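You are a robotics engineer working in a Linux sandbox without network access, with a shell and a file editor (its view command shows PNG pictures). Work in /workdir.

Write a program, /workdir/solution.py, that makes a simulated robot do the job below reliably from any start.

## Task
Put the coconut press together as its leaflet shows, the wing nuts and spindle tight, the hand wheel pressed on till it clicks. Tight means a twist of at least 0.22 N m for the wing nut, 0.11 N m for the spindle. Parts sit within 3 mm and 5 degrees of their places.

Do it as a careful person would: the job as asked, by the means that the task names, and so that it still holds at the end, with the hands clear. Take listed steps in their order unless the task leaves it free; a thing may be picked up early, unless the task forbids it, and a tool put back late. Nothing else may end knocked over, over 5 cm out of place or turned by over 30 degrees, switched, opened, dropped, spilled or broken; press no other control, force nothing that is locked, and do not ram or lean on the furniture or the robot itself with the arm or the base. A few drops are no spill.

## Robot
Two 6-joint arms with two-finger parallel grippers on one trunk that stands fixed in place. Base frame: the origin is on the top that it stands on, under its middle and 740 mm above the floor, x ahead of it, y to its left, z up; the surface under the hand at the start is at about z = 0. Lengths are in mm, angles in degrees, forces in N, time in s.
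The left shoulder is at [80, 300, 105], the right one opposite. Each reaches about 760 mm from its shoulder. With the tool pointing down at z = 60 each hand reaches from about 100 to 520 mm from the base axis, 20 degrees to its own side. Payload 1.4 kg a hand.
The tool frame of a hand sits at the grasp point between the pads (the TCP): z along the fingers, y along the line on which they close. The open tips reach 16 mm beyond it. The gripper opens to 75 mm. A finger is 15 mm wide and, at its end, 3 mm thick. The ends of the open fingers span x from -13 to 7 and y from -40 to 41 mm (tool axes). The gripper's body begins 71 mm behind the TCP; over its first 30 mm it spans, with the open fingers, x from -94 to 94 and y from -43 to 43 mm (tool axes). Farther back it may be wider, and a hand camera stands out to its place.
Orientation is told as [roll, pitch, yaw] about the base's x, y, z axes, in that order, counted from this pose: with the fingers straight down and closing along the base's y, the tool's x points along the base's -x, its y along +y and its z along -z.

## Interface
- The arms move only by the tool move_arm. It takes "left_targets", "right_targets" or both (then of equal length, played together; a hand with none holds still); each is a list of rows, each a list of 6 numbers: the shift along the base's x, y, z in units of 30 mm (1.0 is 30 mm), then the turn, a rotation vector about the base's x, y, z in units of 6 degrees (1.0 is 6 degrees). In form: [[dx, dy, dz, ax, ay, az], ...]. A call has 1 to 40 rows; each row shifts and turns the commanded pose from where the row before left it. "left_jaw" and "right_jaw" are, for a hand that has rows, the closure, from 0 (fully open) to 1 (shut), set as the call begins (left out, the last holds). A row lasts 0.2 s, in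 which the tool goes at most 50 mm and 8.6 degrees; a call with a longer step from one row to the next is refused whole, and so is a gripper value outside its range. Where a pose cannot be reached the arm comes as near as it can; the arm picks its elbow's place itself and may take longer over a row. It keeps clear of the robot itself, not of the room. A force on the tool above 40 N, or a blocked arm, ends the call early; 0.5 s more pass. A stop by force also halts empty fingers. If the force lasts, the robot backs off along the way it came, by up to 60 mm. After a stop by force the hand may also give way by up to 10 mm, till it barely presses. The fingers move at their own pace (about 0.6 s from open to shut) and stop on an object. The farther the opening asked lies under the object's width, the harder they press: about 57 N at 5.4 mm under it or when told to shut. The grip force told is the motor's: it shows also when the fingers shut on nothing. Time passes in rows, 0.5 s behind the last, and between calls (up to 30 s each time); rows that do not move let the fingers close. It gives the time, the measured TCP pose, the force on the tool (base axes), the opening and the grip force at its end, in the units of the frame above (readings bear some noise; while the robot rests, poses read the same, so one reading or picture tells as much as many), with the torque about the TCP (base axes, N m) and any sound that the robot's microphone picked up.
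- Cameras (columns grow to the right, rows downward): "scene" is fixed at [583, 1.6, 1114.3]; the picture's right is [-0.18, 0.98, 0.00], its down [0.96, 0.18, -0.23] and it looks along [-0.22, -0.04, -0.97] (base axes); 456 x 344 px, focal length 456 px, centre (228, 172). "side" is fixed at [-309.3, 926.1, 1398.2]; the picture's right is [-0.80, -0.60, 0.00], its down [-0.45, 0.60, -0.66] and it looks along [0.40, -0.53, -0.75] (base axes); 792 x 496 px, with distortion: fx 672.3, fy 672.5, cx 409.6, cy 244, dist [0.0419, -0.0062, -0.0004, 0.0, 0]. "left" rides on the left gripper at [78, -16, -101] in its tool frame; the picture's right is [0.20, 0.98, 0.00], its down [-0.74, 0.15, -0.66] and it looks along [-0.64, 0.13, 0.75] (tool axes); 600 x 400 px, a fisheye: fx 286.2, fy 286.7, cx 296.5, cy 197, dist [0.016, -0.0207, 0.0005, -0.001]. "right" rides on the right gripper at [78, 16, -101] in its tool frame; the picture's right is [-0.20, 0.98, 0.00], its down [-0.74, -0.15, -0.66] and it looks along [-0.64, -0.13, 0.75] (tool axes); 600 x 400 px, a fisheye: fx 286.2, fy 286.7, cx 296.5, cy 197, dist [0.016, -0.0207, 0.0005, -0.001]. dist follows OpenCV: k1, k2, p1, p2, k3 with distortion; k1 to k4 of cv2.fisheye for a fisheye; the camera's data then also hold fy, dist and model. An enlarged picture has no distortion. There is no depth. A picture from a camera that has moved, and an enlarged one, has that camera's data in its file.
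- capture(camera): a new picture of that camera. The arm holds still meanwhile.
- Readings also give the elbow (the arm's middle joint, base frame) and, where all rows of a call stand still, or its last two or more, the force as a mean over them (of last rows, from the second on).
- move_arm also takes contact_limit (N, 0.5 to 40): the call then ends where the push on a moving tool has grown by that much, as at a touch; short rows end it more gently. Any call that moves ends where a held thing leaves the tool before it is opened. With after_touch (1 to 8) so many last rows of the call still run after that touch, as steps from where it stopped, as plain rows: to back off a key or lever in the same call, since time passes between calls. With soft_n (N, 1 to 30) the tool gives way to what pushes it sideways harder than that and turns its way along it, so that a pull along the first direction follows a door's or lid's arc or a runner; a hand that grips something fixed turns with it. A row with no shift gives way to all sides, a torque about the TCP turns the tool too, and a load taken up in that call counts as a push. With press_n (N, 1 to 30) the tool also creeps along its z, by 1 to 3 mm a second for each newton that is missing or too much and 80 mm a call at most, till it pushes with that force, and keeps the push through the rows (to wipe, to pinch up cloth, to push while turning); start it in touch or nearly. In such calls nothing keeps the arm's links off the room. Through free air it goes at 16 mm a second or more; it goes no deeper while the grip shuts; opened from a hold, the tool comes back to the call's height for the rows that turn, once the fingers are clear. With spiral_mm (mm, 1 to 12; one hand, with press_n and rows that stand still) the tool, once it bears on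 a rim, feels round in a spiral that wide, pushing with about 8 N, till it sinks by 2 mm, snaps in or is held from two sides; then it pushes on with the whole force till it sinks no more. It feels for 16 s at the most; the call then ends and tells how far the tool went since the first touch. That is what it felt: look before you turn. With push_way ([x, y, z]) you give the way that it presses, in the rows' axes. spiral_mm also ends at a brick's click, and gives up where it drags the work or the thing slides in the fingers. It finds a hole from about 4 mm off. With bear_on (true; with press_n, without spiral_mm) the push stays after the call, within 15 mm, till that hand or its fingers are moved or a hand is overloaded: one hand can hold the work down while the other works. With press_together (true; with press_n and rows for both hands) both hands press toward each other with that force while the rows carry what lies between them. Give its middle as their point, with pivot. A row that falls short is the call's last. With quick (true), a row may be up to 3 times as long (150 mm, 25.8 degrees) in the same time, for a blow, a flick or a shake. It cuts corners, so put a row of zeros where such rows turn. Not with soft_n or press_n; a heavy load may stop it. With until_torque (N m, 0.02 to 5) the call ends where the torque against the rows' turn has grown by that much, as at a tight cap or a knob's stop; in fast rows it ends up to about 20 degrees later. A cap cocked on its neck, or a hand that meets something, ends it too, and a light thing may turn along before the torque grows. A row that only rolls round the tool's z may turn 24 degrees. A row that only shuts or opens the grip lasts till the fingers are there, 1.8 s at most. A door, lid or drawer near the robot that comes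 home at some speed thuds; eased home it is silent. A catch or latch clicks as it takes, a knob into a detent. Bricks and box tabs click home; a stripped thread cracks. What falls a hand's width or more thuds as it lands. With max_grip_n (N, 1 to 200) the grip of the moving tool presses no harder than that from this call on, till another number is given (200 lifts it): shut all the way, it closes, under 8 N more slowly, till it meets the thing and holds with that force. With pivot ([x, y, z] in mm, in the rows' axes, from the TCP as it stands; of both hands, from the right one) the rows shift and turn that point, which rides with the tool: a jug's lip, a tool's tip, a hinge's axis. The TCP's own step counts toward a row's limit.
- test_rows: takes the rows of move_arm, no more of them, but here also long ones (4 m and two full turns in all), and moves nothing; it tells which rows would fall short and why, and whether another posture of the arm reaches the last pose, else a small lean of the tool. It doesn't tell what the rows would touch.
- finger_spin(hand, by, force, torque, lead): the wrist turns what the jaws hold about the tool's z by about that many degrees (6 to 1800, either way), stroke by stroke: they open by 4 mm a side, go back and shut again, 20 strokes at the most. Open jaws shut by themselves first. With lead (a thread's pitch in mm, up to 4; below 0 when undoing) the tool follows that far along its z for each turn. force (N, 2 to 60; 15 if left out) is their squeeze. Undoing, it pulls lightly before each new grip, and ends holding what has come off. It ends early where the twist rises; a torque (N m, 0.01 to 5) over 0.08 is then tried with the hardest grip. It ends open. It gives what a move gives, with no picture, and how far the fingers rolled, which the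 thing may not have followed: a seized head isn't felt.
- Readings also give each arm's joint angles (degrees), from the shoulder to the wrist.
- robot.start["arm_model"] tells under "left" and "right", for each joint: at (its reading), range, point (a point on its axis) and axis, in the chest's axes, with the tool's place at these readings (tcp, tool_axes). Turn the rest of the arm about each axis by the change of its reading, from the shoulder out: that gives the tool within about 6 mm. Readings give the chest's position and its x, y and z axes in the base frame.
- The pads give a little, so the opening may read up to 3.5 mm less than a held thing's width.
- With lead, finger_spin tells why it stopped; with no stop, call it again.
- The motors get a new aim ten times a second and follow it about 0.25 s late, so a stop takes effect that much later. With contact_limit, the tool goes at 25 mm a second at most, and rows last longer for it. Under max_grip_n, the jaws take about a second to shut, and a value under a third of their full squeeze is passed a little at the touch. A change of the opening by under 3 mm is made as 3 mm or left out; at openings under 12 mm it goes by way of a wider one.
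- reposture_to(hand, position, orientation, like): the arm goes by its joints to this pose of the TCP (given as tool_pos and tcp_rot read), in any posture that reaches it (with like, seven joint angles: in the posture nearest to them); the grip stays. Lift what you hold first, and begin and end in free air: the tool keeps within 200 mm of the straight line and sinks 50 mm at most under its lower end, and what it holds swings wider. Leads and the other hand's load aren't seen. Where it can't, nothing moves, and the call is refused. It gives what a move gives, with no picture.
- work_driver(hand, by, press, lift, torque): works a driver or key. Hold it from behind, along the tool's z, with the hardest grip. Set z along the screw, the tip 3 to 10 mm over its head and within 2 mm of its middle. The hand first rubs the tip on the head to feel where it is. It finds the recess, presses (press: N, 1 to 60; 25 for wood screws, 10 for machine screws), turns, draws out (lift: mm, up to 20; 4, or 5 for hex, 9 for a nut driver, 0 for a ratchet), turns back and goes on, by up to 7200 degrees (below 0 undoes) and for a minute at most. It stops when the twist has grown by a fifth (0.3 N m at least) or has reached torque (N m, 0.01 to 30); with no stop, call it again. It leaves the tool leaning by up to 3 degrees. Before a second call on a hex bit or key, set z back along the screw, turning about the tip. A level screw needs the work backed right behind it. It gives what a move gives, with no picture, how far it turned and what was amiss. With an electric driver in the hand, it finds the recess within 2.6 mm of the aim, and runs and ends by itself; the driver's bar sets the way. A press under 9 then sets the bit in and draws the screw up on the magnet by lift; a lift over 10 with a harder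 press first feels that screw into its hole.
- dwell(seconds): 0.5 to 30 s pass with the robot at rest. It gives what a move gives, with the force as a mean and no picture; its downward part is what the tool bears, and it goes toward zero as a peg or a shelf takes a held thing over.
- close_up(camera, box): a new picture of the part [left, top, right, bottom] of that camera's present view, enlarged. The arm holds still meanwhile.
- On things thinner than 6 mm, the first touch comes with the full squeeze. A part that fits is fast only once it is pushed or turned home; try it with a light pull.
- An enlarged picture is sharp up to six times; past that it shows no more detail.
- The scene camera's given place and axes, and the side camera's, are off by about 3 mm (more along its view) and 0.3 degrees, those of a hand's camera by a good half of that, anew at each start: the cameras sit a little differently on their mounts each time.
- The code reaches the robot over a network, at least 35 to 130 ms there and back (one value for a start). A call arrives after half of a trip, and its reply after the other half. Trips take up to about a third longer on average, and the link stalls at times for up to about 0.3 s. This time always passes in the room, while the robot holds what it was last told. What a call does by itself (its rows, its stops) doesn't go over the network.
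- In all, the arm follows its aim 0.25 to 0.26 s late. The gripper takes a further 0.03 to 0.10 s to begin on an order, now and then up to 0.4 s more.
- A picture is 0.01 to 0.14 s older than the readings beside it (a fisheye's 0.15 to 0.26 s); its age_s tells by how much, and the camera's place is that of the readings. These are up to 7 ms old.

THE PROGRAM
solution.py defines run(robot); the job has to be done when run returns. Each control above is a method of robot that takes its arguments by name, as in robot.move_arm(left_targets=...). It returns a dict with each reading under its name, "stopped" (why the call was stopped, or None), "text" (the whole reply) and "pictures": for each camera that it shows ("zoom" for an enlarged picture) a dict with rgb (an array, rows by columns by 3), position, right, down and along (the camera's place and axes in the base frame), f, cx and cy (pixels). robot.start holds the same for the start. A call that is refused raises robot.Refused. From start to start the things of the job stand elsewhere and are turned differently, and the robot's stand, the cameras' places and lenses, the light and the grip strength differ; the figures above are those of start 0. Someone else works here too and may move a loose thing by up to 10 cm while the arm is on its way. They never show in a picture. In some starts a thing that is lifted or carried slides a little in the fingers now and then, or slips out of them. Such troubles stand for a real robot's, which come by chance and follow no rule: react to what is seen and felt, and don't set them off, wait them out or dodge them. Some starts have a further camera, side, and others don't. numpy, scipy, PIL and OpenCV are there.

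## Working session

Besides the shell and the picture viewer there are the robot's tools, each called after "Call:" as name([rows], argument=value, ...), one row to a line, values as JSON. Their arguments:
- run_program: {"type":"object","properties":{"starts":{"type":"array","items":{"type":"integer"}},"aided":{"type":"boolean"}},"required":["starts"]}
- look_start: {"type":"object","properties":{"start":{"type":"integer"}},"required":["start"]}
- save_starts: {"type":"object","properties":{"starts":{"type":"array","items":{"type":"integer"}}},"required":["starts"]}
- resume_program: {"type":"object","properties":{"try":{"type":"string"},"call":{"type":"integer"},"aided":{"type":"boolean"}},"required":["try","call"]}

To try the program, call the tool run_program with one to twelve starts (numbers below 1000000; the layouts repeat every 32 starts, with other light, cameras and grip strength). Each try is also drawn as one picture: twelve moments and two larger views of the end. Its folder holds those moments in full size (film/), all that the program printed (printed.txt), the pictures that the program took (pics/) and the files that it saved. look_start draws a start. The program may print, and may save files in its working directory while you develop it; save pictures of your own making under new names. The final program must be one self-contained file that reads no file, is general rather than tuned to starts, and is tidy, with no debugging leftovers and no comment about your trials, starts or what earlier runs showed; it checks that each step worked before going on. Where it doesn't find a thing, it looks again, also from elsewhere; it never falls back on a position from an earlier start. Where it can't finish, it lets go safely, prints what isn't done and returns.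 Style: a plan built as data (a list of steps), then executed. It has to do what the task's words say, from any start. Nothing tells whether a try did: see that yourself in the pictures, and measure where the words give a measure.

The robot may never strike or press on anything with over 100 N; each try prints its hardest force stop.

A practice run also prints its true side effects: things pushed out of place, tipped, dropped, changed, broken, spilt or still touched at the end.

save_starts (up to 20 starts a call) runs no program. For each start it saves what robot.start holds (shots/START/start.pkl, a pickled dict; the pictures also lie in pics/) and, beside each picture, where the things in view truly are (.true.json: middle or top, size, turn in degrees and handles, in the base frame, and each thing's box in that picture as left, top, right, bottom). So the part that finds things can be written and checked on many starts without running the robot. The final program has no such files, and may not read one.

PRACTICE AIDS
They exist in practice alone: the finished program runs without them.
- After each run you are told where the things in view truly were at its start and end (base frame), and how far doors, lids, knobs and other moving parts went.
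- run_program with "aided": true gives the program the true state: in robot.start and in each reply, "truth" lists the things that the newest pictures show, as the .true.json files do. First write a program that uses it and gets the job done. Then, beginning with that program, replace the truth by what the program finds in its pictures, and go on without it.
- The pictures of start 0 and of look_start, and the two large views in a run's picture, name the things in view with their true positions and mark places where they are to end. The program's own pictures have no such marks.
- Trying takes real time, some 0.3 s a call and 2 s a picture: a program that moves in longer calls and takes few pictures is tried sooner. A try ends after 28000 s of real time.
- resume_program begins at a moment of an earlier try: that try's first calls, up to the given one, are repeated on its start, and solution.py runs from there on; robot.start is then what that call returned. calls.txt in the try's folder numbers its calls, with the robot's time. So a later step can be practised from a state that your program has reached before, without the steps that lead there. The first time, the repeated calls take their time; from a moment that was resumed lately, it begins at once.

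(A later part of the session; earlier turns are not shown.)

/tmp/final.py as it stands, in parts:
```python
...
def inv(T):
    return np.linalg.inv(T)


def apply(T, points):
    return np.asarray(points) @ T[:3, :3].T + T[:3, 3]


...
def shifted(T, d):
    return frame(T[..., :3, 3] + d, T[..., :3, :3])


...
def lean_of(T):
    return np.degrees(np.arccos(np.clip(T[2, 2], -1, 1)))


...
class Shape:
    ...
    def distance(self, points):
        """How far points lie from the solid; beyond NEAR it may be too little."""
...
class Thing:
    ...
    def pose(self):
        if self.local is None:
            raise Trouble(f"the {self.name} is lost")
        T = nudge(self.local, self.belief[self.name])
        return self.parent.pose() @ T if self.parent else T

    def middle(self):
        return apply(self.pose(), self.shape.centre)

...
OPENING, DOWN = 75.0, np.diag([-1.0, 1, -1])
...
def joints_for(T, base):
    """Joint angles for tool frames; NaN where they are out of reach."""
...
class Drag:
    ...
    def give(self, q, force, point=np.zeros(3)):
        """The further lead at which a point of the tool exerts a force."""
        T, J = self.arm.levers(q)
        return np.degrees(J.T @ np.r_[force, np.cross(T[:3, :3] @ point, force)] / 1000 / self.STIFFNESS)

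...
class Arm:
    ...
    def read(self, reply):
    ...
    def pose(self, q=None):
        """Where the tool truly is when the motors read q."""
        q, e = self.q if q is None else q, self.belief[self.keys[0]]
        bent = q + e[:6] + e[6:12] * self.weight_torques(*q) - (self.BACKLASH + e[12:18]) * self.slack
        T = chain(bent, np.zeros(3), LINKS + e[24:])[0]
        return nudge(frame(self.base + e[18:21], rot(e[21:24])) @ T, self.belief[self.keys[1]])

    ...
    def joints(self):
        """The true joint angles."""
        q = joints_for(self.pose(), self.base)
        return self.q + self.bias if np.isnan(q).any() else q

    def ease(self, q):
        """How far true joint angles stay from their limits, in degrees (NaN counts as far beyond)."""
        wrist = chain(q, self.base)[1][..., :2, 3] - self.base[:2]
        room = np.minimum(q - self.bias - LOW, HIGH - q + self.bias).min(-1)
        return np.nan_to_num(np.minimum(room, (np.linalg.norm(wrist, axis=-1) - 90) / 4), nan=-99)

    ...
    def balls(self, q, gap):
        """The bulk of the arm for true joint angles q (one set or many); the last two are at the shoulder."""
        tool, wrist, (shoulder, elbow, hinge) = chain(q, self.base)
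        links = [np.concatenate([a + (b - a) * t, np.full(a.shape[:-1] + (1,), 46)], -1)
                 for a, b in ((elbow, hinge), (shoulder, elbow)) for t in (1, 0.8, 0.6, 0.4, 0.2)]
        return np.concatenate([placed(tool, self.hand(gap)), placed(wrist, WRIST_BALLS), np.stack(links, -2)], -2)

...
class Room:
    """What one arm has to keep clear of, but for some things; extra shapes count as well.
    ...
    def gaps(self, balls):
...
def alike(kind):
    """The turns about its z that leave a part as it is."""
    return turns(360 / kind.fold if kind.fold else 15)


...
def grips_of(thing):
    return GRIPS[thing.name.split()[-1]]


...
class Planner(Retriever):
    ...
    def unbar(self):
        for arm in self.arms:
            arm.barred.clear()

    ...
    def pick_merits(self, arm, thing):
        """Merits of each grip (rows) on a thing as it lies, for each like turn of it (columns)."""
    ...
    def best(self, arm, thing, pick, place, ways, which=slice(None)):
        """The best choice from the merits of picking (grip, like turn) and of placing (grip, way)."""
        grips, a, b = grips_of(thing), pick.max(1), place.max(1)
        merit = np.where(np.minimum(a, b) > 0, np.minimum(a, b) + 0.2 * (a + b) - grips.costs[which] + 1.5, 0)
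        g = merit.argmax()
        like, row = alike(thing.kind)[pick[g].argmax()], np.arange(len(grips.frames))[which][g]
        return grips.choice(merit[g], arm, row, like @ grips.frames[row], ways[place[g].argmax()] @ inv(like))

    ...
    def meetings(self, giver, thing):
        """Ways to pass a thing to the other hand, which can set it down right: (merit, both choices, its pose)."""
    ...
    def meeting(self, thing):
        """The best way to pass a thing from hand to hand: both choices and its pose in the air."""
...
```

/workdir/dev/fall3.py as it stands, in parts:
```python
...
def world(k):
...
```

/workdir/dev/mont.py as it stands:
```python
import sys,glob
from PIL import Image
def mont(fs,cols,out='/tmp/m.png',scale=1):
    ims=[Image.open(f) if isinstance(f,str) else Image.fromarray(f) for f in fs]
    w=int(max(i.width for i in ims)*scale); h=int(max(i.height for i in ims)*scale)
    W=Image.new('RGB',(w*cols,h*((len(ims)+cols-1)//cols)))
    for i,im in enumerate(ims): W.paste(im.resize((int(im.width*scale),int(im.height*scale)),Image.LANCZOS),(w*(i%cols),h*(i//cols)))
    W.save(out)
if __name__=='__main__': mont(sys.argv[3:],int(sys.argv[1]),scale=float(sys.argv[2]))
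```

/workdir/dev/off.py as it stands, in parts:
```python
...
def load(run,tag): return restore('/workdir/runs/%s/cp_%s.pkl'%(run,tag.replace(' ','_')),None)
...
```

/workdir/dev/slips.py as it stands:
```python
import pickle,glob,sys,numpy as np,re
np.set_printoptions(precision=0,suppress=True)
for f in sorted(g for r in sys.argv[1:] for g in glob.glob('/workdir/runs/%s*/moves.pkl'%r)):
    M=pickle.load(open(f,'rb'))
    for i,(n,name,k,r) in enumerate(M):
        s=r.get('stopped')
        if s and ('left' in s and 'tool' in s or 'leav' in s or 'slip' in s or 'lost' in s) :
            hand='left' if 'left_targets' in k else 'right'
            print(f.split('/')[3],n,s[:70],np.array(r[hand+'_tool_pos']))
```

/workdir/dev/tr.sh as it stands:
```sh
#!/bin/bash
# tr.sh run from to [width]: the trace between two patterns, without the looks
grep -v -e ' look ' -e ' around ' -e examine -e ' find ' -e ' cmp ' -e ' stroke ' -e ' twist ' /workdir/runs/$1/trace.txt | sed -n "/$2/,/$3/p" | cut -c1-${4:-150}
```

```bash
cd /workdir && cat > dev/why3.py <<'E'
exec(open('/workdir/dev/off.py').read())
for a_ in sys.argv[1:]:
    run,part=a_.split(':'); w=load(run,'end'); th=w.world[part]; w.unbar(); g=grips_of(th); tools=th.pose()@alike(th.kind)@g.frames[:,None]; best=[]
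    for a in w.arms:
        room=Room(w.world,a,alone=True); q=joints_for(shifted(tools[...,None,:,:],np.c_[[0,15,30,50]]*-tools[...,None,:3,2]),a.base); e=a.ease(q).min(-1)
        for i,j in np.argwhere(e>2.5):
            b=a.balls(q[i,j],g.openings[i])[...,:-2,:]; sp=room.gaps(b)/np.interp(b[...,3],(2,8,20,46),(1.6,4,7,12)); l,m=np.unravel_index(sp.argmin(),sp.shape)
            best.append((sp.min(),a.name[0],i,int(g.tilts[i]),int(lean_of(DOWN@tools[i,j,:3,:3])*np.sign(tools[i,j,2,0]+1e-9)),l,np.round(b[l,m]).astype(int).tolist()))
    best.sort(key=lambda x:-x[0]); print(run,part,th.middle().round(),th.pose()[:3,2].round(2),'low %.1f'%apply(th.pose(),th.shape.skin)[:,2].min(),len(best))
    for b in best[:5]: print('    %.1f %s #%d g%d w%d l%d %s'%b)
    print('  picks',[(w.pick_merits(a,th)>0).sum() for a in w.arms])
    t=time.time()
    try: give,take,pose=w.meeting(th); print('  meeting',give.arm.name,give.width,take.width,pose[:3,3],time.time()-t)
    except Trouble as e: print('  ',e,[len(list(w.meetings(a,th))) for a in w.arms])
E
python3 dev/why3.py 034_start130:cylinder 034_start131:piston 034_start102:crossbar; grep -n -A12 'def make_piston\|def make_cylinder\|def make_crossbar' src/20_parts.py; sed -n '/^class Kind/,$p' src/20_parts.py
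```

```text
034_start130 cylinder [ 461. -161.   47.] [-1.    0.09 -0.01] low -0.9 421
    0.4 r #2 g19 w-80 l3 [155, -250, 159, 46]
    0.1 l #25 g14 w-90 l3 [284, -185, 60, 16]
    -0.0 r #20 g50 w77 l3 [163, -281, 149, 46]
    -0.0 r #1 g29 w-75 l0 [415, -164, 90, 3]
    -0.0 r #1 g29 w-69 l0 [416, -152, 90, 3]
  picks [np.int64(0), np.int64(0)]
   no hand gets at the cylinder as it lies [0, 0]
034_start131 piston [ 331. -300.   25.] [ 0.53  0.1  -0.84] low -1.2 24
    -2.9 l #17 g90 w-84 l3 [358, -100, 77, 32]
    -3.0 l #21 g90 w-84 l3 [343, -76, 70, 32]
    -3.2 l #23 g90 w-84 l3 [337, -82, 66, 32]
    -3.2 l #19 g90 w-84 l1 [350, -80, 74, 32]
    -3.3 l #19 g90 w-69 l1 [430, -154, 116, 32]
  picks [np.int64(0), np.int64(0)]
   no hand gets at the piston as it lies [0, 0]
034_start102 crossbar [480. -22.  16.] [-1.   -0.01  0.01] low -0.9 131
    -0.2 r #172 g90 w15 l0 [499, 9, 13, 2]
    -0.4 r #188 g90 w0 l0 [500, -62, 14, 2]
    -0.4 l #178 g90 w-29 l0 [499, 16, 13, 2]
    -0.5 r #169 g90 w-30 l0 [499, 11, 12, 2]
    -0.6 l #180 g90 w-44 l0 [499, 14, 12, 2]
  picks [np.int64(0), np.int64(0)]
   no hand gets at the crossbar as it lies [0, 0]
67:def make_crossbar():
68-    size = ((-105.7, 105.7), (-15.85, 15.85))
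69-    boss = (0, 0, [(14.25, 12, 1), (14.25, 22, 1), (8.7, 22, 1), (7.5, 20.4, 0), (7.5, 12, 0)])
70-    holes = [(s * POST_X, 0, [(5.6, 11.9, 1), (5.6, 11.5, 0)]) for s in (-1, 1)]
71-    lines = [rectangle(*size, z) for z in (0.4, 11.9)]
72-    lines += [[(105.7 * a, 15.85 * b, 0), (105.7 * a, 15.85 * b, 11.9)] for a, b in CORNERS]
73-    lines += [beneath(7.5), beneath(5.6, POST_X), beneath(5.6, -POST_X)]
74-    return Shape([boss] + holes, [box(*size, (0, 11.9))], lines)
75-
76-
77-def make_nut():
78-    """The wings lie along x."""
79-    wing = ((10.35, 4), (19.7, 8.4), (22.1, 20.9), (20.3, 23.6), (14.3, 23.7), (9.85, 16))
class Kind:
    """What a part looks like and how it may lie.

    colours: points in the part with the colour that they show;
    fold: how often it repeats in a turn about its z (0 for a round part);
    rest: the turn from upright in which it usually lies on the table;
    doubt: how far from where its colours show it has to be looked for;
    sign: the one small piece, if any, by which its turn is told; reversible: whether it fits either way up.
    """

    def __init__(self, shape, colours, fold=0, rest=(0, 0, 0), doubt=None, sign=None, reversible=False):
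        self.shape, self.fold, self.sign, self.reversible = shape, fold, sign, reversible
        self.doubt = doubt or np.clip(0.45 * shape.radius, 12, 32)
        self.colours = [(name, np.array(points, float)) for name, points in colours.items()]
        self.rest = self.resting(rot(rest))
        self.period = 360 if any(rest) else 360 / fold if fold else 0       # the turn after which it looks the same

    def resting(self, R):
        """The pose in which it touches the table when it is turned by R."""
        middle = R @ [0, 0, self.shape.centre[2]]
        return frame((-middle[0], -middle[1], -(self.shape.corners @ R[2]).min()), R)

    def marks(self):
        """The coloured points of the part lying at rest, and points of the table around it."""
        marks = [(name, apply(self.rest, points)) for name, points in self.colours]
        if all(name != "table" for name, _ in marks):
            z = marks[0][1][:, 2].mean()
            foot, ways = apply(self.rest, self.shape.corners)[:, :2], circle(1, 0, 16)[:, :2]
            foot = foot[(ways @ foot.T).argmax(1)] + (6 + z / 2) * ways
            foot = np.vstack([foot, foot[:1]])
            run = np.r_[0, np.cumsum(np.linalg.norm(np.diff(foot, axis=0), axis=1))]
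            at = np.arange(16) / 16 * run[-1]
            marks.append(("table", np.c_[np.interp(at, run, foot[:, 0]), np.interp(at, run, foot[:, 1]), [z] * 16]))
        return marks


def rings(*sizes):
    return np.vstack([circle(r, z, 8) for r, z in sizes])


KINDS = {
    "stand": Kind(make_stand(), {"wood": box((-95, -45, 0, 45, 95), (-62, 0, 62), (DECK,)),
                                 "pale": box((-95, -50, 50, 95), (-127, -110), (PLATE,))}, 1),
    "leaflet": Kind(make_leaflet(), {"print": [(-96 + 152 * t, y, 3 + 260 * t) for t in (0.1, 0.35, 0.6, 0.85)
                                               for y in (-180, -110, -35, 35, 110, 180)],
                                     "table": [(-108, y, 0) for y in range(-200, 201, 50)]
                                     + [(-85, y, 0) for y in (-235, -225, 225, 235)]},
                    fold=12, doubt=120),                    # it faces the robot, so few turns need trying
    "pan": Kind(make_pan(), {"pale": np.vstack([rings((58, 10), (25, 4)), box((-3, 3), (-75, -90), (6,))])}, 1,
                sign=Shape([], *spout_pieces())),
    "crossbar": Kind(make_crossbar(), {"red": box((-100, -70, -45, -25, 25, 45, 70, 100), (-9, 9), (10,))}, 2),
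    "piston": Kind(turned((0, 0, 0), (42.4, 0, 0), (43.4, 3, 1), (43.4, 26, 1), (11.9, 26, 1), (11.9, 44.5, 1),
                          (10.5, 46, 1), (0, 46, 0)), {"blue": rings((37, 16), (18, 24))}),
    "sieve": Kind(turned((0, 0, 0), (43, 0, 1), (43, 3.4, 0), (41.4, 5, 0), (8, 5, 1), (8, 18, 1), (5, 21, 1),
                         (0, 21, 0), lines=[beneath(4.5)]), {"brass": rings((37, 4), (18, 4))}),
    "bag": Kind(turned((0, 0, 0), (35.5, 0, 0), (39.5, 3, 0), (40.6, 9, 0), (41.25, 22, 0), (40.7, 36, 0),
                       (39.5, 42, 0), (33, 46.4, 0), (20, 48.8, 0), (10.6, 51.9, 1), (10.6, 54, 0), (12.9, 65.7, 1),
                       (0, 65.7, 0)), {"cream": rings((33, 32), (16, 48))}),
    "cylinder": Kind(turned((45, 0, 0), *bead(46.4, 1.6, 1.5, -75, 45), (47, 3.2, 0), (47, 84.8, 0),
                            *bead(46.4, 86.4, 1.5, -45, 195), (45, 84.8, 0), (45, 0, 0)),
                     {"steel": rings((40, 20), (40, 72), (20, 48))}, reversible=True),
    "block": Kind(turned((0, 0, 0), (31.8, 0, 1), (31.8, 28, 1), (7.85, 28, 1), (7.4, 27, 0), (7.4, 2, 0)),
                  {"wood": rings((26, 16), (17, 24))}),
    "beaker": Kind(turned((0, 0, 0), (20.8, 0, 0), (22.5, 1.8, 0), (25.55, 36.9, 0), (26.3, 36.9, 1), (26.3, 38.9, 1),
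                          (24.2, 38.9, 1), (21.3, 2.3, 1), (0, 2.3, 0)), {"grey": rings((17, 24), (8, 16))}),
    "wheel": Kind(make_wheel(), {"black": rings((19, 20), (8, 20))}, 6),
    "nut": Kind(make_nut(), {"brass": np.vstack([circle(7.5, 12, 6), box((-17, -12, 12, 17), (0,), (16,))])}, 2),
    "spindle": Kind(turned((0, 0, 0), (4.5, 0, 1), (6.7, 4, 0), (6.7, 50, 0), (13.8, 50, 1), (13.8, 63.7, 1),
                           (4.95, 63.7, 0), (4.95, 73, 0), (3.6, 74.7, 1), (0, 74.7, 0)),
                    {"metal": np.vstack([box((0,), (0,), range(6, 72, 8)), box((0,), (-8, 8), (54, 60))])},
                    rest=(0, 81.7, 0)),
}

# The middle and the spread of: red over blue, green over both and brightness (as logarithms,
# against the table top), and the amount of fine detail.
COLOURS = {
    "table": ((0, 0, -0.1, 0), (0.11, 0.055, 0.55, 1)),
    "wood": ((0.8, -0.07, -0.45, 0), (0.4, 0.11, 0.6, 1)),
    "brass": ((1.0, 0.15, -0.35, 0), (0.55, 0.14, 0.8, 1)),
    "red": ((1.15, -0.45, -0.7, 0), (0.6, 0.25, 0.65, 1)),
    "blue": ((-0.55, -0.05, -0.3, 0), (0.33, 0.1, 0.6, 1)),
    "pale": ((0.29, -0.045, 0.25, 0), (0.15, 0.06, 0.65, 1)),
    "cream": ((0.41, -0.02, 0.2, 0), (0.12, 0.05, 0.6, 1)),
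    "grey": ((0.32, -0.04, -0.25, 0), (0.15, 0.06, 0.6, 1)),
    "black": ((0.26, -0.04, -1.15, 0), (0.18, 0.08, 0.5, 1)),
    "steel": ((0.08, -0.02, -0.75, 0.07), (0.18, 0.07, 0.55, 0.06)),
    "metal": ((0.23, -0.04, -0.25, 0.07), (0.15, 0.06, 0.95, 0.055)),
    "print": ((0.38, -0.04, 0, 0.07), (0.28, 0.12, 0.9, 0.052)),
}
GLOSSY = ("pale", "cream")                  # these may glare white
```

```bash
cd /workdir && python3 dev/slips.py 030 031 032 033 034 | sed 's/stopped in //; s/: the held thing left the tool.*;//' | cut -c1-110; dev/tr.sh 034_start101 'choose piston' zzz 170 | head -24
```

```text
030_start44 334 row 7 (left hand) the comman [ 171. -190.   94.]
030_start44 732 row 7 (left hand) the comman [150.  43. 194.]
030_start48 223 row 8 (left hand) the comman [311. 410.  84.]
030_start48 760 row 12 (right hand) the comm [333. -42. 193.]
030_start48 796 row 12 (right hand) the comm [332. -42. 190.]
031_start58 305 row 5 (left hand) the comman [431. 169. 235.]
031_start58 741 row 15 (right hand) the comm [ 297. -108.  189.]
031_start58 822 row 18 (left hand) the comma [306.  95. 194.]
031_start62 216 row 18 (left hand) the comma [358.  91. 121.]
032_start69 407 row 6 (right hand) the comma [ 500. -205.   75.]
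032_start72 231 row 7 (left hand) the comman [366. 260. 158.]
032_start72 291 row 6 (left hand) the comman [480. 292. 113.]
032_start72 314 row 5 (left hand) the comman [488. 288. 110.]
032_start75 144 row 6 (right hand) the comma [ 364. -131.  224.]
032_start75 255 row 5 (right hand) the comma [409. -91.  84.]
032_start80 504 row 6 (right hand) the comma [ 245. -188.   55.]
033_start98 396 row 7 (left hand) the comman [487. 247. 128.]
033_start99 140 row 5 (left hand) the comman [172.  62. 129.]
034_start100 162 row 6 (right hand) the comma [320.  70. 228.]
034_start100 632 row 6 (right hand) the comma [ 377. -523.   64.]
034_start101 278 row 7 (left hand) the comman [460. 152. 240.]
034_start101 367 row 12 (left hand) the comma [272.  42. 250.]
034_start103 239 row 5 (left hand) the comman [183.  48.  40.]
034_start117 207 row 6 (right hand) the comma [107. 114.  70.]
034_start117 954 row 7 (right hand) the comma [ 166. -487.   61.]
034_start126 140 row 13 (right hand) the comm [380. -29. 125.]
034_start126 400 row 7 (left hand) the comman [532. 307. 136.]
034_start139 253 row 4 (right hand) the comma [402. 109. 244.]
034_start139 712 row 7 (right hand) the comma [ 464. -527.  240.]
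353 354 choose piston cylinder left 3.17 24 30.00 [304.98 34.35 107.20]
359 362 settle 0 [0.91 1.44 -1.39 0.08 -0.08 0.03]
363 366 settle 2 [1.29 0.31 1.10 0.73 -1.46 0.90]
364 368 gripped piston 23.10 35.90
366 370 hold piston 23.10 35.30 [-0.43 -0.94 0.47 0.18 -0.08 -0.09]
367 374 SOUND heard thud
367 374 stopped stopped in row 12 (left hand): the held thing left the tool; the commanded pose is now the measured one
367 374 TROUBLE piston the arm was stopped: stopped in row 12 (left hand): the held thing left the tool; the commanded pose is now the measured one glide:1155 < drive:178
379 392 lose piston [303.38 32.25 128.54]
382 398 leads piston []
383 406 explore [328.00 244.00] 0.85 left []
386 406 leads piston []
388 419 explore [216.00 -160.00] 0.65 right []
391 419 leads piston []
393 434 explore [488.00 88.00] 0.52 left []
396 434 leads piston []
397 438 explore [412.00 448.00] 0.48 left []
400 438 leads piston []
404 448 leads piston []
406 459 explore [336.00 -360.00] 0.25 right []
409 459 leads piston []
410 468 drag 30.73 [-0.11 1.19 -2.11 1.28 -0.47 0.02] [-15.60 1.60 -2.80]
410 468 explore [716.00 -172.00] 0.16 right []
413 468 leads piston []
```

```bash
cd /workdir && grep -E 'spindle' runs/034_start130/trace.txt | cut -c1-170 | head -40; for r in runs/034_*; do echo $r $(grep -c explore $r/trace.txt) $(grep -m14 UNKNOWN $r/trace.txt | awk '{print $4}'); done
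```

```text
31 16 examine scene spindle 0.00 0.03 0 [-51.26 108.00 -150.00] ov0027
32 16 examine scene spindle 0.00 0.05 0 [-15.16 154.51 75.00] ov0028
32 16 find scene spindle 0 [0.48 0.36]
35 16 examine side spindle 0.57 0.19 28 [632.93 -288.74 -37.50] ov0030
36 16 examine side spindle 0.78 0.12 23 [-35.16 -87.16 82.50] ov0031
37 16 examine side spindle 0.32 1.00 164 [475.07 -192.93 15.00] ov0032
37 16 find side spindle 0 [0.44 0.43 0.43]
53 40 examine scene spindle 0.43 0.64 93 [484.74 144.93 97.50] ov0044
54 40 examine scene spindle 0.51 0.40 56 [499.26 28.93 97.50] ov0045
55 40 examine scene spindle 0.61 0.39 55 [424.74 -98.33 -97.50] ov0046
55 40 find scene spindle 0 [0.30 0.28 0.27]
58 40 examine side spindle 0.48 0.15 29 [-59.26 -39.07 -45.00] ov0048
59 40 examine side spindle 0.34 0.22 43 [-14.33 -69.67 -127.50] ov0049
60 40 examine side spindle 0.39 0.16 31 [-34.33 -44.09 -97.50] ov0050
60 40 find side spindle 0 [0.49 0.33 0.32]
65 54 examine scene spindle 0.00 0.00 0 [35.07 83.26 -30.00] ov0051
66 54 examine scene spindle 0.00 0.00 0 [41.49 95.07 -22.50] ov0052
67 54 examine scene spindle 0.29 0.18 29 [59.07 100.93 -22.50] ov0053
67 54 find scene spindle 0 [0.53 0.37 0.34]
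69 54 examine side spindle 0.57 0.21 44 [339.07 335.26 -150.00] ov0054
70 54 examine side spindle 0.41 0.21 44 [330.42 331.07 -157.50] ov0055
71 54 examine side spindle 0.31 0.95 162 [192.74 -287.07 -7.50] ov0056
71 54 find side spindle 0 [0.38 0.36 0.33]
76 67 examine scene spindle 0.38 1.00 130 [294.51 -421.67 105.00] ov0057
77 67 examine scene spindle 0.63 0.46 63 [506.51 94.42 -90.00] ov0058
78 67 examine scene spindle 0.21 0.86 125 [223.07 198.51 15.00] ov0059
78 67 find scene spindle 0 [0.27 0.27 0.27]
80 67 examine side spindle 0.27 0.89 133 [295.16 -395.16 -75.00] ov0060
81 67 examine side spindle 0.52 1.00 148 [292.93 -424.93 -75.00] ov0061
82 67 examine side spindle 0.62 0.48 75 [535.91 -247.07 165.00] ov0062
82 67 find side spindle 0 [0.29 0.29 0.26]
125 159 explore [272.00 -348.00] 0.70 right ['spindle']
128 159 examine right spindle 0.51 0.57 176 [300.00 -447.26 -82.50] ov0144
129 159 examine right spindle 0.21 1.00 283 [294.42 -423.26 105.00] ov0145
130 159 examine right spindle 0.52 0.60 199 [300.74 -454.33 -82.50] ov0146
130 159 find right spindle 0 [0.48 0.36 0.32]
131 167 explore [12.00 -96.00] 0.54 right ['spindle']
134 167 examine right spindle 0.46 0.33 91 [144.74 121.49 -120.00] ov0153
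135 167 examine right spindle 0.45 0.19 52 [177.58 128.74 180.00] ov0154
136 167 examine right spindle 0.43 0.34 97 [133.58 116.00 52.50] ov0155
runs/034_start100 0
runs/034_start101 84
runs/034_start102 0
runs/034_start103 0
runs/034_start113 0
runs/034_start117 2
runs/034_start118 1
runs/034_start126 0
runs/034_start130 51
runs/034_start131 0
runs/034_start138 89
runs/034_start139 52
```

```bash
cd /workdir && grep -h TROUBLE runs/034_start{118,138,126,103,131,100,117,113}/trace.txt | grep -v -e injected -e 'not on the table' -e 'no hand gets' -e 'left the tool' | cut -c1-260; dev/tr.sh 034_start126 'choose wheel' 'TROUBLE wheel' 190 | tail -22
```

```text
453 585 TROUBLE cylinder things are not as they were at the cylinder pick:2276 < carry_out:2411 < take_to_seat:2443 < attempt:2704 < do:2719
869 1271 TROUBLE second nut the arm was stopped: stopped in row 30 (right hand): the arm was blocked (forearm on the robot's body); the commanded pose is now the measured one glide:1155 < drive:1788 < go:1791 < go_over:1795 < pick:2271 < carry_out:2411
881 1292 TROUBLE second nut things are not as they were at the second nut pick:2276 < carry_out:2411 < take_to_seat:2434 < attempt:2704 < do:2719
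266 342 TROUBLE bag out of reach readings_for:1016 < line:1161 < pick:2284 < turn_over:2420 < take_to_seat:2436 < attempt:2704
1078 1728 TROUBLE wheel the wheel does not sit right attempt:2707 < do:2719
324 387 TROUBLE pan the pan does not sit right attempt:2707 < do:2719
474 552 TROUBLE cylinder things are not as they were at the cylinder pick:2276 < carry_out:2411 < take_to_seat:2443 < attempt:2704 < do:2719
119 149 TROUBLE beaker the beaker is lost pose:770 < look_at:1492 < confirm:1444 < pick:2274 < carry_out:2411 < take_to_seat:2443
340 456 TROUBLE bag things are not as they were at the bag pick:2276 < carry_out:2411 < take_to_seat:2443 < attempt:2704 < do:2719
975 1451 TROUBLE second nut the second nut is not where it was put set_down:2396 < lay_down:2460 < turn_over:2424 < take_to_seat:2436 < attempt:2704 < do:2719
375 436 TROUBLE cylinder things are not as they were at the cylinder pick:2276 < carry_out:2411 < take_to_seat:2443 < attempt:2704 < do:2719
1097 1765 hold wheel 52.00 50.10 [0.32 -0.57 -0.46 0.40 0.10 0.88]
1100 1767 hold wheel 52.00 50.30 [0.38 -0.64 -0.54 0.26 0.19 0.71]
1103 1767 relative wheel [2.17 0.21 32.62] 0.64 sd [0.21 0.19 0.20 0.20 0.18 2.79]
1105 1770 hold wheel 52.00 49.90 [0.11 -0.54 -0.14 0.13 -0.01 0.45]
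1108 1770 relative wheel [-1.28 -0.61 13.33] 0.71 sd [0.20 0.17 0.19 0.19 0.18 2.65]
1112 1776 settle 4 [-0.45 0.52 -2.16 -0.01 0.92 0.22]
1113 1776 hold wheel 52.00 49.30 [0.06 -0.52 -0.12 0.10 -0.10 0.32]
1116 1776 relative wheel [-0.18 -0.54 17.15] 0.76 sd [0.18 0.15 0.18 0.19 0.17 2.53]
1116 1776 settle 0 [-0.32 0.48 -2.15 0.07 1.02 -0.41]
1118 1778 hold wheel 52.00 49.60 [0.07 -0.51 -0.05 0.22 -0.16 0.34]
1118 1778 gate 11 7.59 [3.10 -4.30 5.00] [-1.26 0.24]
1120 1780 hold wheel 52.00 49.90 [0.11 -0.51 -0.06 0.34 -0.26 0.41]
1123 1780 relative wheel [0.15 -0.57 0.67] 0.39 sd [0.17 0.16 0.18 0.19 0.17 2.43]
1124 1783 push 8 -0.07 [1.49 -1.61 7.50] [-0.05 -0.22 -0.01] [-0.13 1.19 1.83 6.29 0.84 -0.59] [0.03 0.16 -0.25 0.50 0.08 0.24] 
1125 1784 push 12 -1.38 [2.21 -2.31 11.15] [-0.12 -0.31 0.03] [0.14 1.86 2.81 9.36 1.74 0.10] [-0.25 0.28 -0.33 0.99 -0.34 -0.44] 
1126 1786 push 16 -2.41 [1.13 -2.99 13.14] [-0.14 -0.35 0.13] [0.12 2.68 3.71 12.57 2.52 0.48] [-0.23 0.25 -0.30 1.37 -0.70 -0.81] 
1127 1788 push 20 -3.55 [2.07 -3.17 15.63] [-0.10 -0.36 0.13] [0.29 3.36 4.60 15.97 3.08 0.87] [-0.39 0.37 -0.28 1.64 -0.88 -1.19] 
1128 1789 push 24 -5.69 [3.46 -4.95 19.46] [-0.01 -0.16 0.15] [0.29 4.09 5.26 17.83 3.13 0.72] [-0.38 0.50 -0.10 1.83 -0.71 -1.07] 
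1129 1791 SOUND heard snap
1129 1791 push 28 -8.30 [3.02 -5.46 22.34] [0.16 -0.31 0.19] [0.36 4.68 5.83 17.64 3.20 0.70] [-0.40 0.86 0.04 1.64 -0.76 -1.13] snap
1130 1793 eased -0.93 [0.40 -2.37 0.56] [0.11 -0.17 0.19] [-0.30 0.21 -0.37 0.54 -0.91 -0.99]
1132 1796 CHECKPOINT end 1132
```

```bash
cd /workdir && cat dev/ov.sh; grep -E 'spindle' runs/034_start130/trace.txt | awk '$3=="examine" && $4!="scene" && $4!="side"' | grep -E '\[(2[89]|3[01])[0-9]\.[0-9]+ -4' | cut -c1-120; dev/ov.sh 034_start130 4 0.7 57 61 144 146; dev/tr.sh 034_start126 'choose wheel' 'TROUBLE wheel' 190 | head -60 | grep -E 'choose|push|eased|gate|TROUBLE|gripped'
```

```text
#!/bin/bash
# ov.sh run cols scale n1 n2 ...
d=$1; c=$2; s=$3; shift 3; rm -f /tmp/m.png; python3 /workdir/dev/mont.py $c $s $(for n in "$@"; do printf "/workdir/runs/$d/ov%04d.jpg " $n; done)
128 159 examine right spindle 0.51 0.57 176 [300.00 -447.26 -82.50] ov0144
129 159 examine right spindle 0.21 1.00 283 [294.42 -423.26 105.00] ov0145
130 159 examine right spindle 0.52 0.60 199 [300.74 -454.33 -82.50] ov0146
141 176 examine right spindle 0.55 0.29 79 [309.67 -444.84 -67.50] ov0163
162 218 examine right spindle 0.66 1.00 282 [304.00 -448.84 -75.00] ov0185
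451 591 examine right spindle 0.40 1.00 264 [283.07 -458.51 -0.00] ov0445
452 591 examine right spindle 0.31 1.00 262 [298.42 -432.93 -75.00] ov0446
630 888 examine right spindle 0.45 0.38 108 [299.26 -443.16 -97.50] ov0669
1036 1680 choose wheel spindle right 2.17 48.50 50.00 [357.14 91.76 219.34]
1046 1696 gripped wheel 52.00 50.40
1066 1713 gate 11 6.35 [-0.80 -2.80 2.40] [0.13 -0.56]
1072 1717 push 8 -0.57 [2.39 4.98 9.84] [0.11 -0.13 -0.03] [0.03 1.01 3.24 6.48 -1.47 -0.15] [-0.07 0.72 -1.49 1.76 -0.53 0.02] 
1073 1718 push 12 -2.45 [3.63 7.25 14.03] [-0.09 -0.11 0.01] [-0.02 2.60 3.27 11.03 -2.13 0.24] [-0.02 0.22 -0.54 1.53 -0.95 -0.49] 
1074 1720 push 16 -3.48 [2.18 2.31 11.15] [0.05 -0.26 0.02] [0.14 3.83 3.84 15.59 -2.53 0.70] [-0.18 0.07 -0.13 1.21 -1.72 -1.07] 
1075 1722 push 20 0.51 [3.25 2.57 14.81] [-0.13 0.02 -0.03] [0.00 0.00 0.00 0.00 0.00 0.00] [-0.30 -0.39 0.09 0.08 -1.48 -1.23] 
1076 1724 eased 1.37 [-0.99 -4.17 -3.43] [0.03 -0.03 0.11] [-0.24 -0.32 -0.11 0.13 -1.32 -0.87]
1078 1728 TROUBLE wheel the wheel does not sit right attempt:2707 < do:2719
1086 1746 choose wheel spindle left 3.12 48.50 40.00 [357.32 91.96 219.43]
1095 1762 gripped wheel 52.00 50.00
1118 1778 gate 11 7.59 [3.10 -4.30 5.00] [-1.26 0.24]
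1124 1783 push 8 -0.07 [1.49 -1.61 7.50] [-0.05 -0.22 -0.01] [-0.13 1.19 1.83 6.29 0.84 -0.59] [0.03 0.16 -0.25 0.50 0.08 0.24] 
1125 1784 push 12 -1.38 [2.21 -2.31 11.15] [-0.12 -0.31 0.03] [0.14 1.86 2.81 9.36 1.74 0.10] [-0.25 0.28 -0.33 0.99 -0.34 -0.44] 
1126 1786 push 16 -2.41 [1.13 -2.99 13.14] [-0.14 -0.35 0.13] [0.12 2.68 3.71 12.57 2.52 0.48] [-0.23 0.25 -0.30 1.37 -0.70 -0.81] 
1127 1788 push 20 -3.55 [2.07 -3.17 15.63] [-0.10 -0.36 0.13] [0.29 3.36 4.60 15.97 3.08 0.87] [-0.39 0.37 -0.28 1.64 -0.88 -1.19] 
1128 1789 push 24 -5.69 [3.46 -4.95 19.46] [-0.01 -0.16 0.15] [0.29 4.09 5.26 17.83 3.13 0.72] [-0.38 0.50 -0.10 1.83 -0.71 -1.07] 
1129 1791 push 28 -8.30 [3.02 -5.46 22.34] [0.16 -0.31 0.19] [0.36 4.68 5.83 17.64 3.20 0.70] [-0.40 0.86 0.04 1.64 -0.76 -1.13] snap
1130 1793 eased -0.93 [0.40 -2.37 0.56] [0.11 -0.17 0.19] [-0.30 0.21 -0.37 0.54 -0.91 -0.99]
```

View /tmp/m.png

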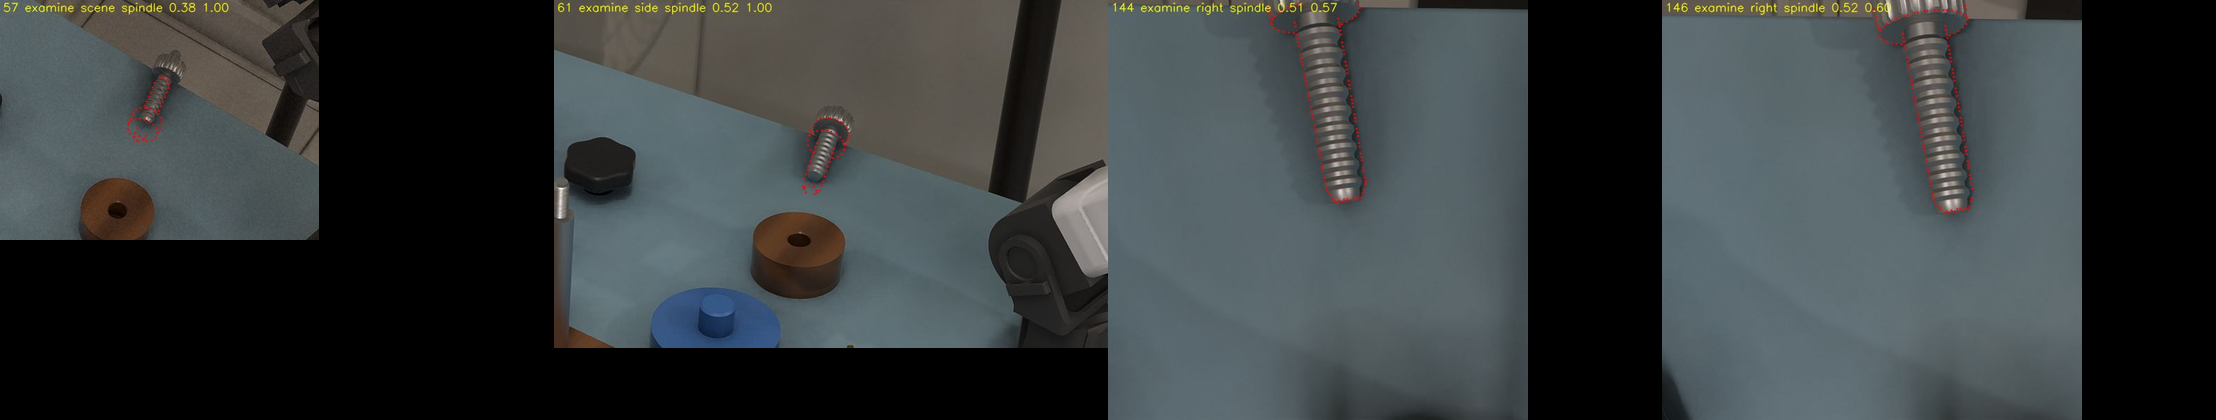

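```bash
cd /workdir && grep -A4 'ov0185' runs/034_start130/trace.txt | cut -c1-140; grep -E 'look right spindle|around right spindle' runs/034_start130/trace.txt | head -8 | cut -c1-140; grep -h -E 'look (right|left) spindle' runs/034_start1{13,26}/trace.txt | head -5| cut -c1-100; grep -A1 -B1 '^1075 ' runs/034_start126/trace.txt | cut -c1-220; dev/ov.sh 034_start130 2 0.9 185 445
```

```text
162 218 examine right spindle 0.66 1.00 282 [304.00 -448.84 -75.00] ov0185
162 218 find right spindle 0.11 [0.40 0.31 0.25]
164 233 explore [420.00 268.00] 0.11 left ['spindle']
165 233 around left pan 0.87 1.00 472 [-0.48 -0.22 0.33 0.02 -0.00 0.06] ov0186
165 233 around left cylinder 0.96 1.00 178 [0.10 -0.27 0.01 0.03 -0.08 0.04] ov0187
63 56 look right spindle 0.71 239 [0.04 -0.06 -0.14 -0.02 -0.02 0.04] 1.54 ov0076
969 1446 look right spindle 0.78 287 [-0.08 0.33 -0.05 -0.11 -0.13 0.18] 3.17 ov0746
973 1448 look right spindle 0.83 286 [0.75 0.20 -0.50 -0.04 0.04 -0.13] 6.32 ov0748
975 1450 look right spindle 0.81 287 [-0.13 -0.01 -0.84 -0.05 -0.02 0.12] 4.69 ov0749
978 1454 look right spindle 0.68 228 [-0.47 -0.73 1.94 0.51 -0.37 0.04] 4.67 ov0750
1074 1720 push 16 -3.48 [2.18 2.31 11.15] [0.05 -0.26 0.02] [0.14 3.83 3.84 15.59 -2.53 0.70] [-0.18 0.07 -0.13 1.21 -1.72 -1.07] 
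1075 1722 stopped stopped in row 5 (right hand): the arm was blocked; the commanded pose is now the measured one
1075 1722 push 20 0.51 [3.25 2.57 14.81] [-0.13 0.02 -0.03] [0.00 0.00 0.00 0.00 0.00 0.00] [-0.30 -0.39 0.09 0.08 -1.48 -1.23] 
1076 1724 eased 1.37 [-0.99 -4.17 -3.43] [0.03 -0.03 0.11] [-0.24 -0.32 -0.11 0.13 -1.32 -0.87]
```

View /tmp/m.png

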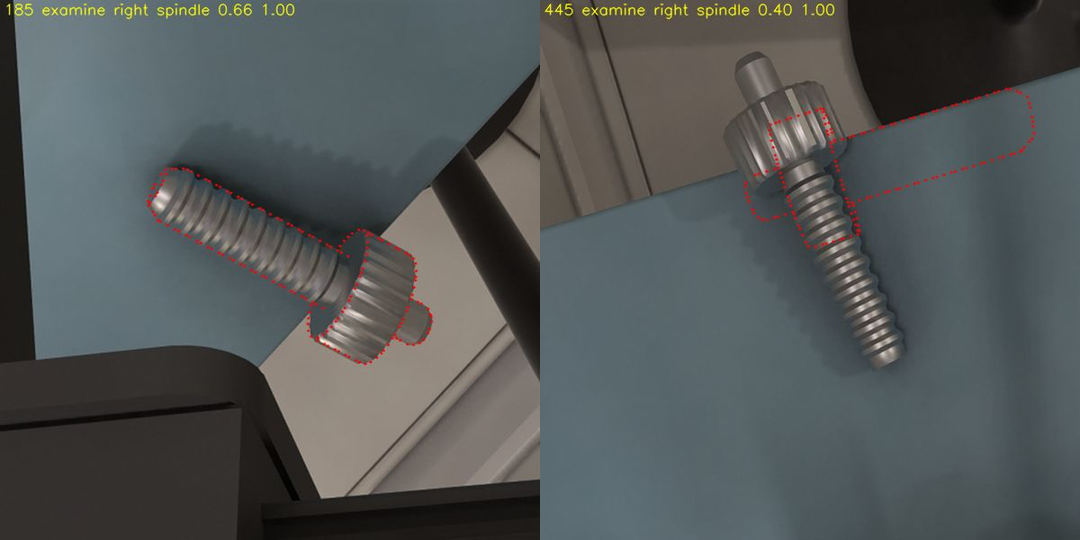

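```bash
cd /workdir && cat dev/sub.py; for r in runs/03[0-4]_*; do grep -E ' push |stopped.*blocked' $r/trace.txt | awk -v r=$r '{if($3=="push"){l=$0} else {print r, $0}} END{if(l) print r, l}' | sed 's/runs\///; s/\[[^]]*\] \[[^]]*\] \[/[/' | cut -c1-150; done
```

```text
def sub(f,a,b,n=1):
    f='/workdir/src/'+f if '/' not in f else f
    s=open(f).read(); assert s.count(a)>=1,(f,a); open(f,'w').write(s.replace(a,b,n))
030_start44 1011 1583 push 28 -10.82 [0.20 5.98 4.41 18.76 -2.68 2.01] [-0.12 0.55 0.91 0.46 -1.39 -1.43] snap
030_start45 918 1438 push 28 -8.17 [0.88 4.07 4.78 18.35 -1.15 2.98] [-0.90 0.41 0.69 0.76 -2.25 -1.97] snap
030_start47 1069 1630 push 28 -11.84 [0.21 5.81 4.24 18.43 -0.24 2.11] [-0.30 0.87 0.52 1.05 -1.95 -1.10] snap
030_start50 1150 1886 push 24 -5.12 [0.39 4.80 3.86 18.91 -2.11 2.93] [-0.43 0.15 0.34 0.84 -1.94 -0.85] snap
030_start51 915 1466 push 32 -12.07 [0.53 7.29 4.71 18.85 -0.88 2.59] [-0.61 0.77 0.84 0.80 -1.48 -1.01] snap
030_start52 1022 1591 push 24 -4.83 [0.26 4.10 4.24 14.42 0.96 1.11] [-0.06 0.20 0.47 0.93 -0.78 -1.12] snap
031_start57 971 1520 push 28 -7.73 [0.24 5.88 4.29 17.05 -7.33 1.77] [-0.41 -0.01 1.04 0.28 -1.96 -1.52] snap
031_start58 1092 1683 push 28 -9.24 [0.33 4.75 5.59 18.82 -2.66 1.19] [-0.41 0.79 0.30 1.08 -1.25 -0.97] snap
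031_start59 1240 1858 stopped stopped in row 5 (left hand): the arm was blocked; the commanded pose is now the measured one
031_start59 1292 1924 push 24 -11.44 [0.56 5.65 5.98 17.46 3.27 0.80] [-0.38 1.05 -0.46 2.21 -0.32 -1.23] snap
031_start60 960 1549 push 28 -7.31 [0.43 3.10 5.09 18.72 -2.16 1.47] [-0.42 0.60 0.45 0.91 -0.59 -1.27] snap
031_start61 938 1480 push 32 -11.24 [0.08 6.39 5.52 18.64 -1.29 1.66] [-0.28 0.63 0.89 0.63 -0.93 -1.64] snap
031_start63 993 1477 push 28 -9.08 [0.20 3.96 5.58 17.42 5.78 1.66] [-0.29 1.16 -0.10 1.97 -0.82 -1.03] snap
031_start65 1075 1612 push 28 -9.75 [-0.07 3.99 5.20 18.15 2.20 0.96] [0.21 0.86 0.43 1.24 0.04 -0.81] snap
031_start67 931 1471 push 24 -5.36 [0.31 5.24 4.46 19.07 -1.23 1.34] [-0.36 0.11 0.55 0.67 -1.18 -1.58] snap
032_start68 921 1375 push 28 -4.35 [0.11 5.04 3.89 6.03 0.95 1.24] [-0.28 0.61 0.02 0.75 -1.06 -1.24] snap
032_start69 985 1439 push 28 -10.56 [0.31 5.64 5.19 18.69 -1.61 1.57] [-0.43 0.75 0.43 1.15 -2.01 -1.27] snap
032_start70 938 1378 push 32 -13.28 [-0.16 7.17 5.18 19.47 -1.95 1.39] [-0.20 0.65 1.14 0.43 -2.63 -0.93] snap
032_start71 905 1359 push 28 -9.25 [0.86 3.03 5.47 17.92 5.71 1.25] [-0.69 0.91 0.50 1.64 -1.30 -1.70] snap
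032_start72 1029 1672 push 24 -7.18 [0.24 4.86 5.37 17.50 4.49 1.84] [-0.17 0.79 -0.32 1.78 -0.58 -2.01] snap
032_start73 894 1360 push 28 -9.29 [0.21 4.07 4.68 18.91 -2.31 0.86] [-0.53 0.44 0.87 0.71 -1.50 -1.57] snap
032_start78 985 1496 push 24 -5.64 [0.36 4.54 4.78 17.93 0.63 1.13] [-0.48 0.34 0.06 1.47 -2.16 -0.67] snap
032_start80 1017 1544 push 28 -7.82 [0.23 6.21 5.41 18.50 1.40 1.54] [-0.19 0.42 0.47 1.11 -0.72 -1.62] snap
032_start88 1067 1614 push 28 -5.84 [0.39 5.22 6.00 17.99 -0.32 1.98] [-0.33 0.77 -0.48 1.70 -0.61 -1.16] snap
032_start96 945 1512 push 24 -4.37 [0.36 5.04 4.68 18.45 -3.04 1.41] [-0.35 0.11 0.25 0.82 -1.41 -1.27] snap
033_start87 1098 1670 push 24 -6.61 [0.43 4.42 4.54 18.80 -0.41 1.12] [-0.34 0.07 0.73 0.83 -1.73 -1.19] thudsnap
034_start100 1306 2150 push 32 -9.23 [0.18 4.91 5.42 15.71 0.36 1.14] [-0.19 0.96 0.46 0.94 -1.16 -0.88] snap
034_start103 1130 1703 push 28 -9.24 [0.79 3.51 4.82 18.67 -1.47 0.76] [-0.96 0.60 0.67 0.95 -2.87 -1.03] snap
034_start113 1147 1780 push 28 -7.27 [0.59 5.84 5.49 18.21 -1.78 1.67] [-0.68 0.32 0.35 1.01 -2.99 -0.69] snap
034_start117 1238 1964 push 32 -9.88 [0.37 5.23 6.14 18.08 -1.47 1.24] [-0.36 0.66 0.65 0.85 -1.45 -0.88] thudsnap
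034_start118 869 1271 stopped stopped in row 30 (right hand): the arm was blocked (forearm on the robot's body); the commanded pose is now the measure
034_start118 869 1271 TROUBLE second nut the arm was stopped: stopped in row 30 (right hand): the arm was blocked (forearm on the robot's body); the c
034_start118 1296 2112 push 24 -7.66 [0.22 3.40 4.24 19.29 -2.51 0.30] [-0.22 0.31 0.72 0.56 -1.60 -1.02] snap
034_start126 1075 1722 stopped stopped in row 5 (right hand): the arm was blocked; the commanded pose is now the measured one
034_start126 1129 1791 push 28 -8.30 [0.36 4.68 5.83 17.64 3.20 0.70] [-0.40 0.86 0.04 1.64 -0.76 -1.13] snap
```

```bash
cd /workdir && dev/tr.sh 034_start118 'CHECKPOINT second' 'gripped second' 200 | head -24; cat > /tmp/b.py <<'E'
exec(open('/workdir/dev/off.py').read())
w=load('034_start118','second nut'); M=pickle.load(open('/workdir/runs/034_start118/moves.pkl','rb')); a=w.arms[1]
for n,name,k,r in M:
    if 866<=n<=873 and name=='move_arm':
        print(n,list(k),len(k.get('right_targets',[])),r['right_tool_pos'],r['right_tcp_rot'],r['right_joint angles'],r['right_elbow'],r['right_force'],r['left_joint angles'])
        a.read(r); b=a.balls(a.joints(),75)
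        for nm,(sh,T) in zip(('lfoot','rfoot','mast'),w.world.fixtures):
            d=sh.distance(apply(inv(T),b[:-2,:3]))-b[:-2,3]; print('   ',nm,round(d.min(),1),b[d.argmin()].round(),end='')
        print()
        if n==869: print(r['text'])
E
python3 /tmp/b.py
```

```text
867 1255 CHECKPOINT second nut 867
867 1255 clutter [128.00 372.00 0.00] [456.00 612.00 90.00]
867 1255 choose second nut None right 2.69 20.70 30.00 [160.00 -516.00 0.00]
869 1271 stopped stopped in row 30 (right hand): the arm was blocked (forearm on the robot's body); the commanded pose is now the measured one
869 1271 TROUBLE second nut the arm was stopped: stopped in row 30 (right hand): the arm was blocked (forearm on the robot's body); the commanded pose is now the measured one glide:1155 < drive:1788 <
874 1282 clutter [128.00 372.00 0.00] [456.00 612.00 90.00]
874 1282 choose second nut None right 2.65 20.70 20.00 [300.00 -324.00 0.00]
878 1292 lose second nut [31.41 -150.40 11.99]
881 1292 TROUBLE second nut things are not as they were at the second nut pick:2276 < carry_out:2411 < take_to_seat:2434 < attempt:2704 < do:2719
884 1297 clutter [128.00 372.00 0.00] [456.00 612.00 90.00]
884 1297 choose second nut stand right 2.09 20.70 20.00 [373.90 -112.48 168.06]
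890 1304 settle 0 [0.86 -0.06 0.42 0.11 -0.02 0.32]
892 1306 settle 0 [0.70 -0.78 1.27 0.02 -0.18 -0.16]
893 1308 gripped second nut 19.80 37.10
867 ['left_targets'] 0 [369.6, -297.1, 425.0] [178.4, -62.0, -177.3] [-0.2, -45.4, 0.0, 135.3, -27.9, 89.0, 1.4] [-108.1, -299.0, 289.9] [-0.2, -0.2, 0.1] [71.3, 14.8, 0.0, 71.3, 50.4, 85.8, -1.3]
    lfoot 461.9 [ -31. -303.  218.   46.]    rfoot 31.1 [ -31. -303.  218.   46.]    mast 204.9 [  43. -301.  326.   46.]
868 ['left_targets'] 0 [369.6, -297.1, 425.0] [178.4, -62.0, -177.3] [-0.2, -45.4, 0.0, 135.3, -27.9, 89.0, 1.4] [-108.1, -299.0, 289.9] [0.4, 0.7, -0.1] [-43.9, -46.0, 0.0, 135.1, -27.6, 90.2, 0.3]
    lfoot 461.9 [ -31. -303.  218.   46.]    rfoot 31.1 [ -31. -303.  218.   46.]    mast 204.9 [  43. -301.  326.   46.]
869 ['right_targets', 'right_jaw'] 35 [28.8, -138.1, 117.8] [-8.4, 13.3, 144.9] [120.5, -9.0, 0.0, 118.5, 79.2, 103.1, -24.4] [71.0, -317.9, 366.0] [-0.5, 0.0, 0.5] [-43.9, -46.0, 0.0, 135.2, -27.6, 90.1, 0.3]
    lfoot 240.0 [-76. -48. 249.  38.]    rfoot 50.8 [ -24. -150.  185.   16.]    mast 12.5 [-18. -53. 156.  12.]
time: 1271.2
left_tool_pos: [280.8, 512.7, 427.3]
left_tcp_rot: [-179.3, -61.6, -136.7]
left_force: [0.9, -0.1, -1.0]
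left_ft_torque: [-0.02, 0.03, -0.01]
left_finger_gap: 60.4
left_grip_force: 0.0
left_joint angles: [-43.9, -46.0, 0.0, 135.2, -27.6, 90.1, 0.3]
left_elbow: [-62.0, 182.1, 287.9]
right_tool_pos: [28.8, -138.1, 117.8]
right_tcp_rot: [-8.4, 13.3, 144.9]
right_force: [-0.5, 0.0, 0.5]
right_ft_torque: [0.02, -0.01, -0.06]
right_finger_gap: 38.8
right_grip_force: 0.2
right_joint angles: [120.5, -9.0, 0.0, 118.5, 79.2, 103.1, -24.4]
right_elbow: [71.0, -317.9, 366.0]
right joints allow a turn about the tool's z of: [0.0, -90.0]
the right forearm leant on something, up to 12 N
chest position: [-0.1, -0.3, 105.2]
chest axes: [[1.0, 0.0, 0.0], [0.0, 1.0, 0.0], [0.0, 0.0, 1.0]]
stops so far: 1
stopped in row 30 (right hand): the arm was blocked (forearm on the robot's body); the commanded pose is now the measured one
870 ['left_targets', 'left_jaw'] 0 [28.9, -138.1, 117.8] [-8.4, 13.3, 144.9] [120.5, -9.0, 0.0, 118.5, 79.2, 103.1, -24.4] [71.0, -317.9, 366.0] [0.4, -1.1, 0.1] [-43.9, -46.0, 0.0, 135.2, -27.6, 90.1, 0.3]
    lfoot 240.0 [-76. -48. 249.  38.]    rfoot 50.7 [ -24. -150.  185.   16.]    mast 12.5 [-18. -53. 156.  12.]
871 ['left_targets'] 0 [28.9, -138.1, 117.8] [-8.4, 13.3, 144.9] [120.5, -9.0, 0.0, 118.5, 79.2, 103.1, -24.4] [71.0, -317.9, 366.0] [-0.6, -0.1, 0.1] [-43.4, -44.7, 0.0, 130.4, -24.1, 90.5, 0.1]
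    lfoot 240.0 [-76. -48. 249.  38.]    rfoot 50.7 [ -24. -150.  185.   16.]    mast 12.5 [-18. -53. 156.  12.]
872 ['right_targets', 'right_jaw'] 35 [17.9, -140.9, 138.6] [6.2, 8.0, 5.3] [80.1, -28.4, 0.0, 124.7, 79.7, 80.7, 75.5] [42.1, -404.0, 337.0] [-1.7, -0.7, 3.4] [-43.4, -44.7, 0.0, 130.2, -24.1, 90.5, 0.1]
    lfoot 276.1 [104. -81. 292.  38.]    rfoot 48.7 [  43. -186.  213.   16.]    mast 40.8 [  98. -113.  297.   38.]
```

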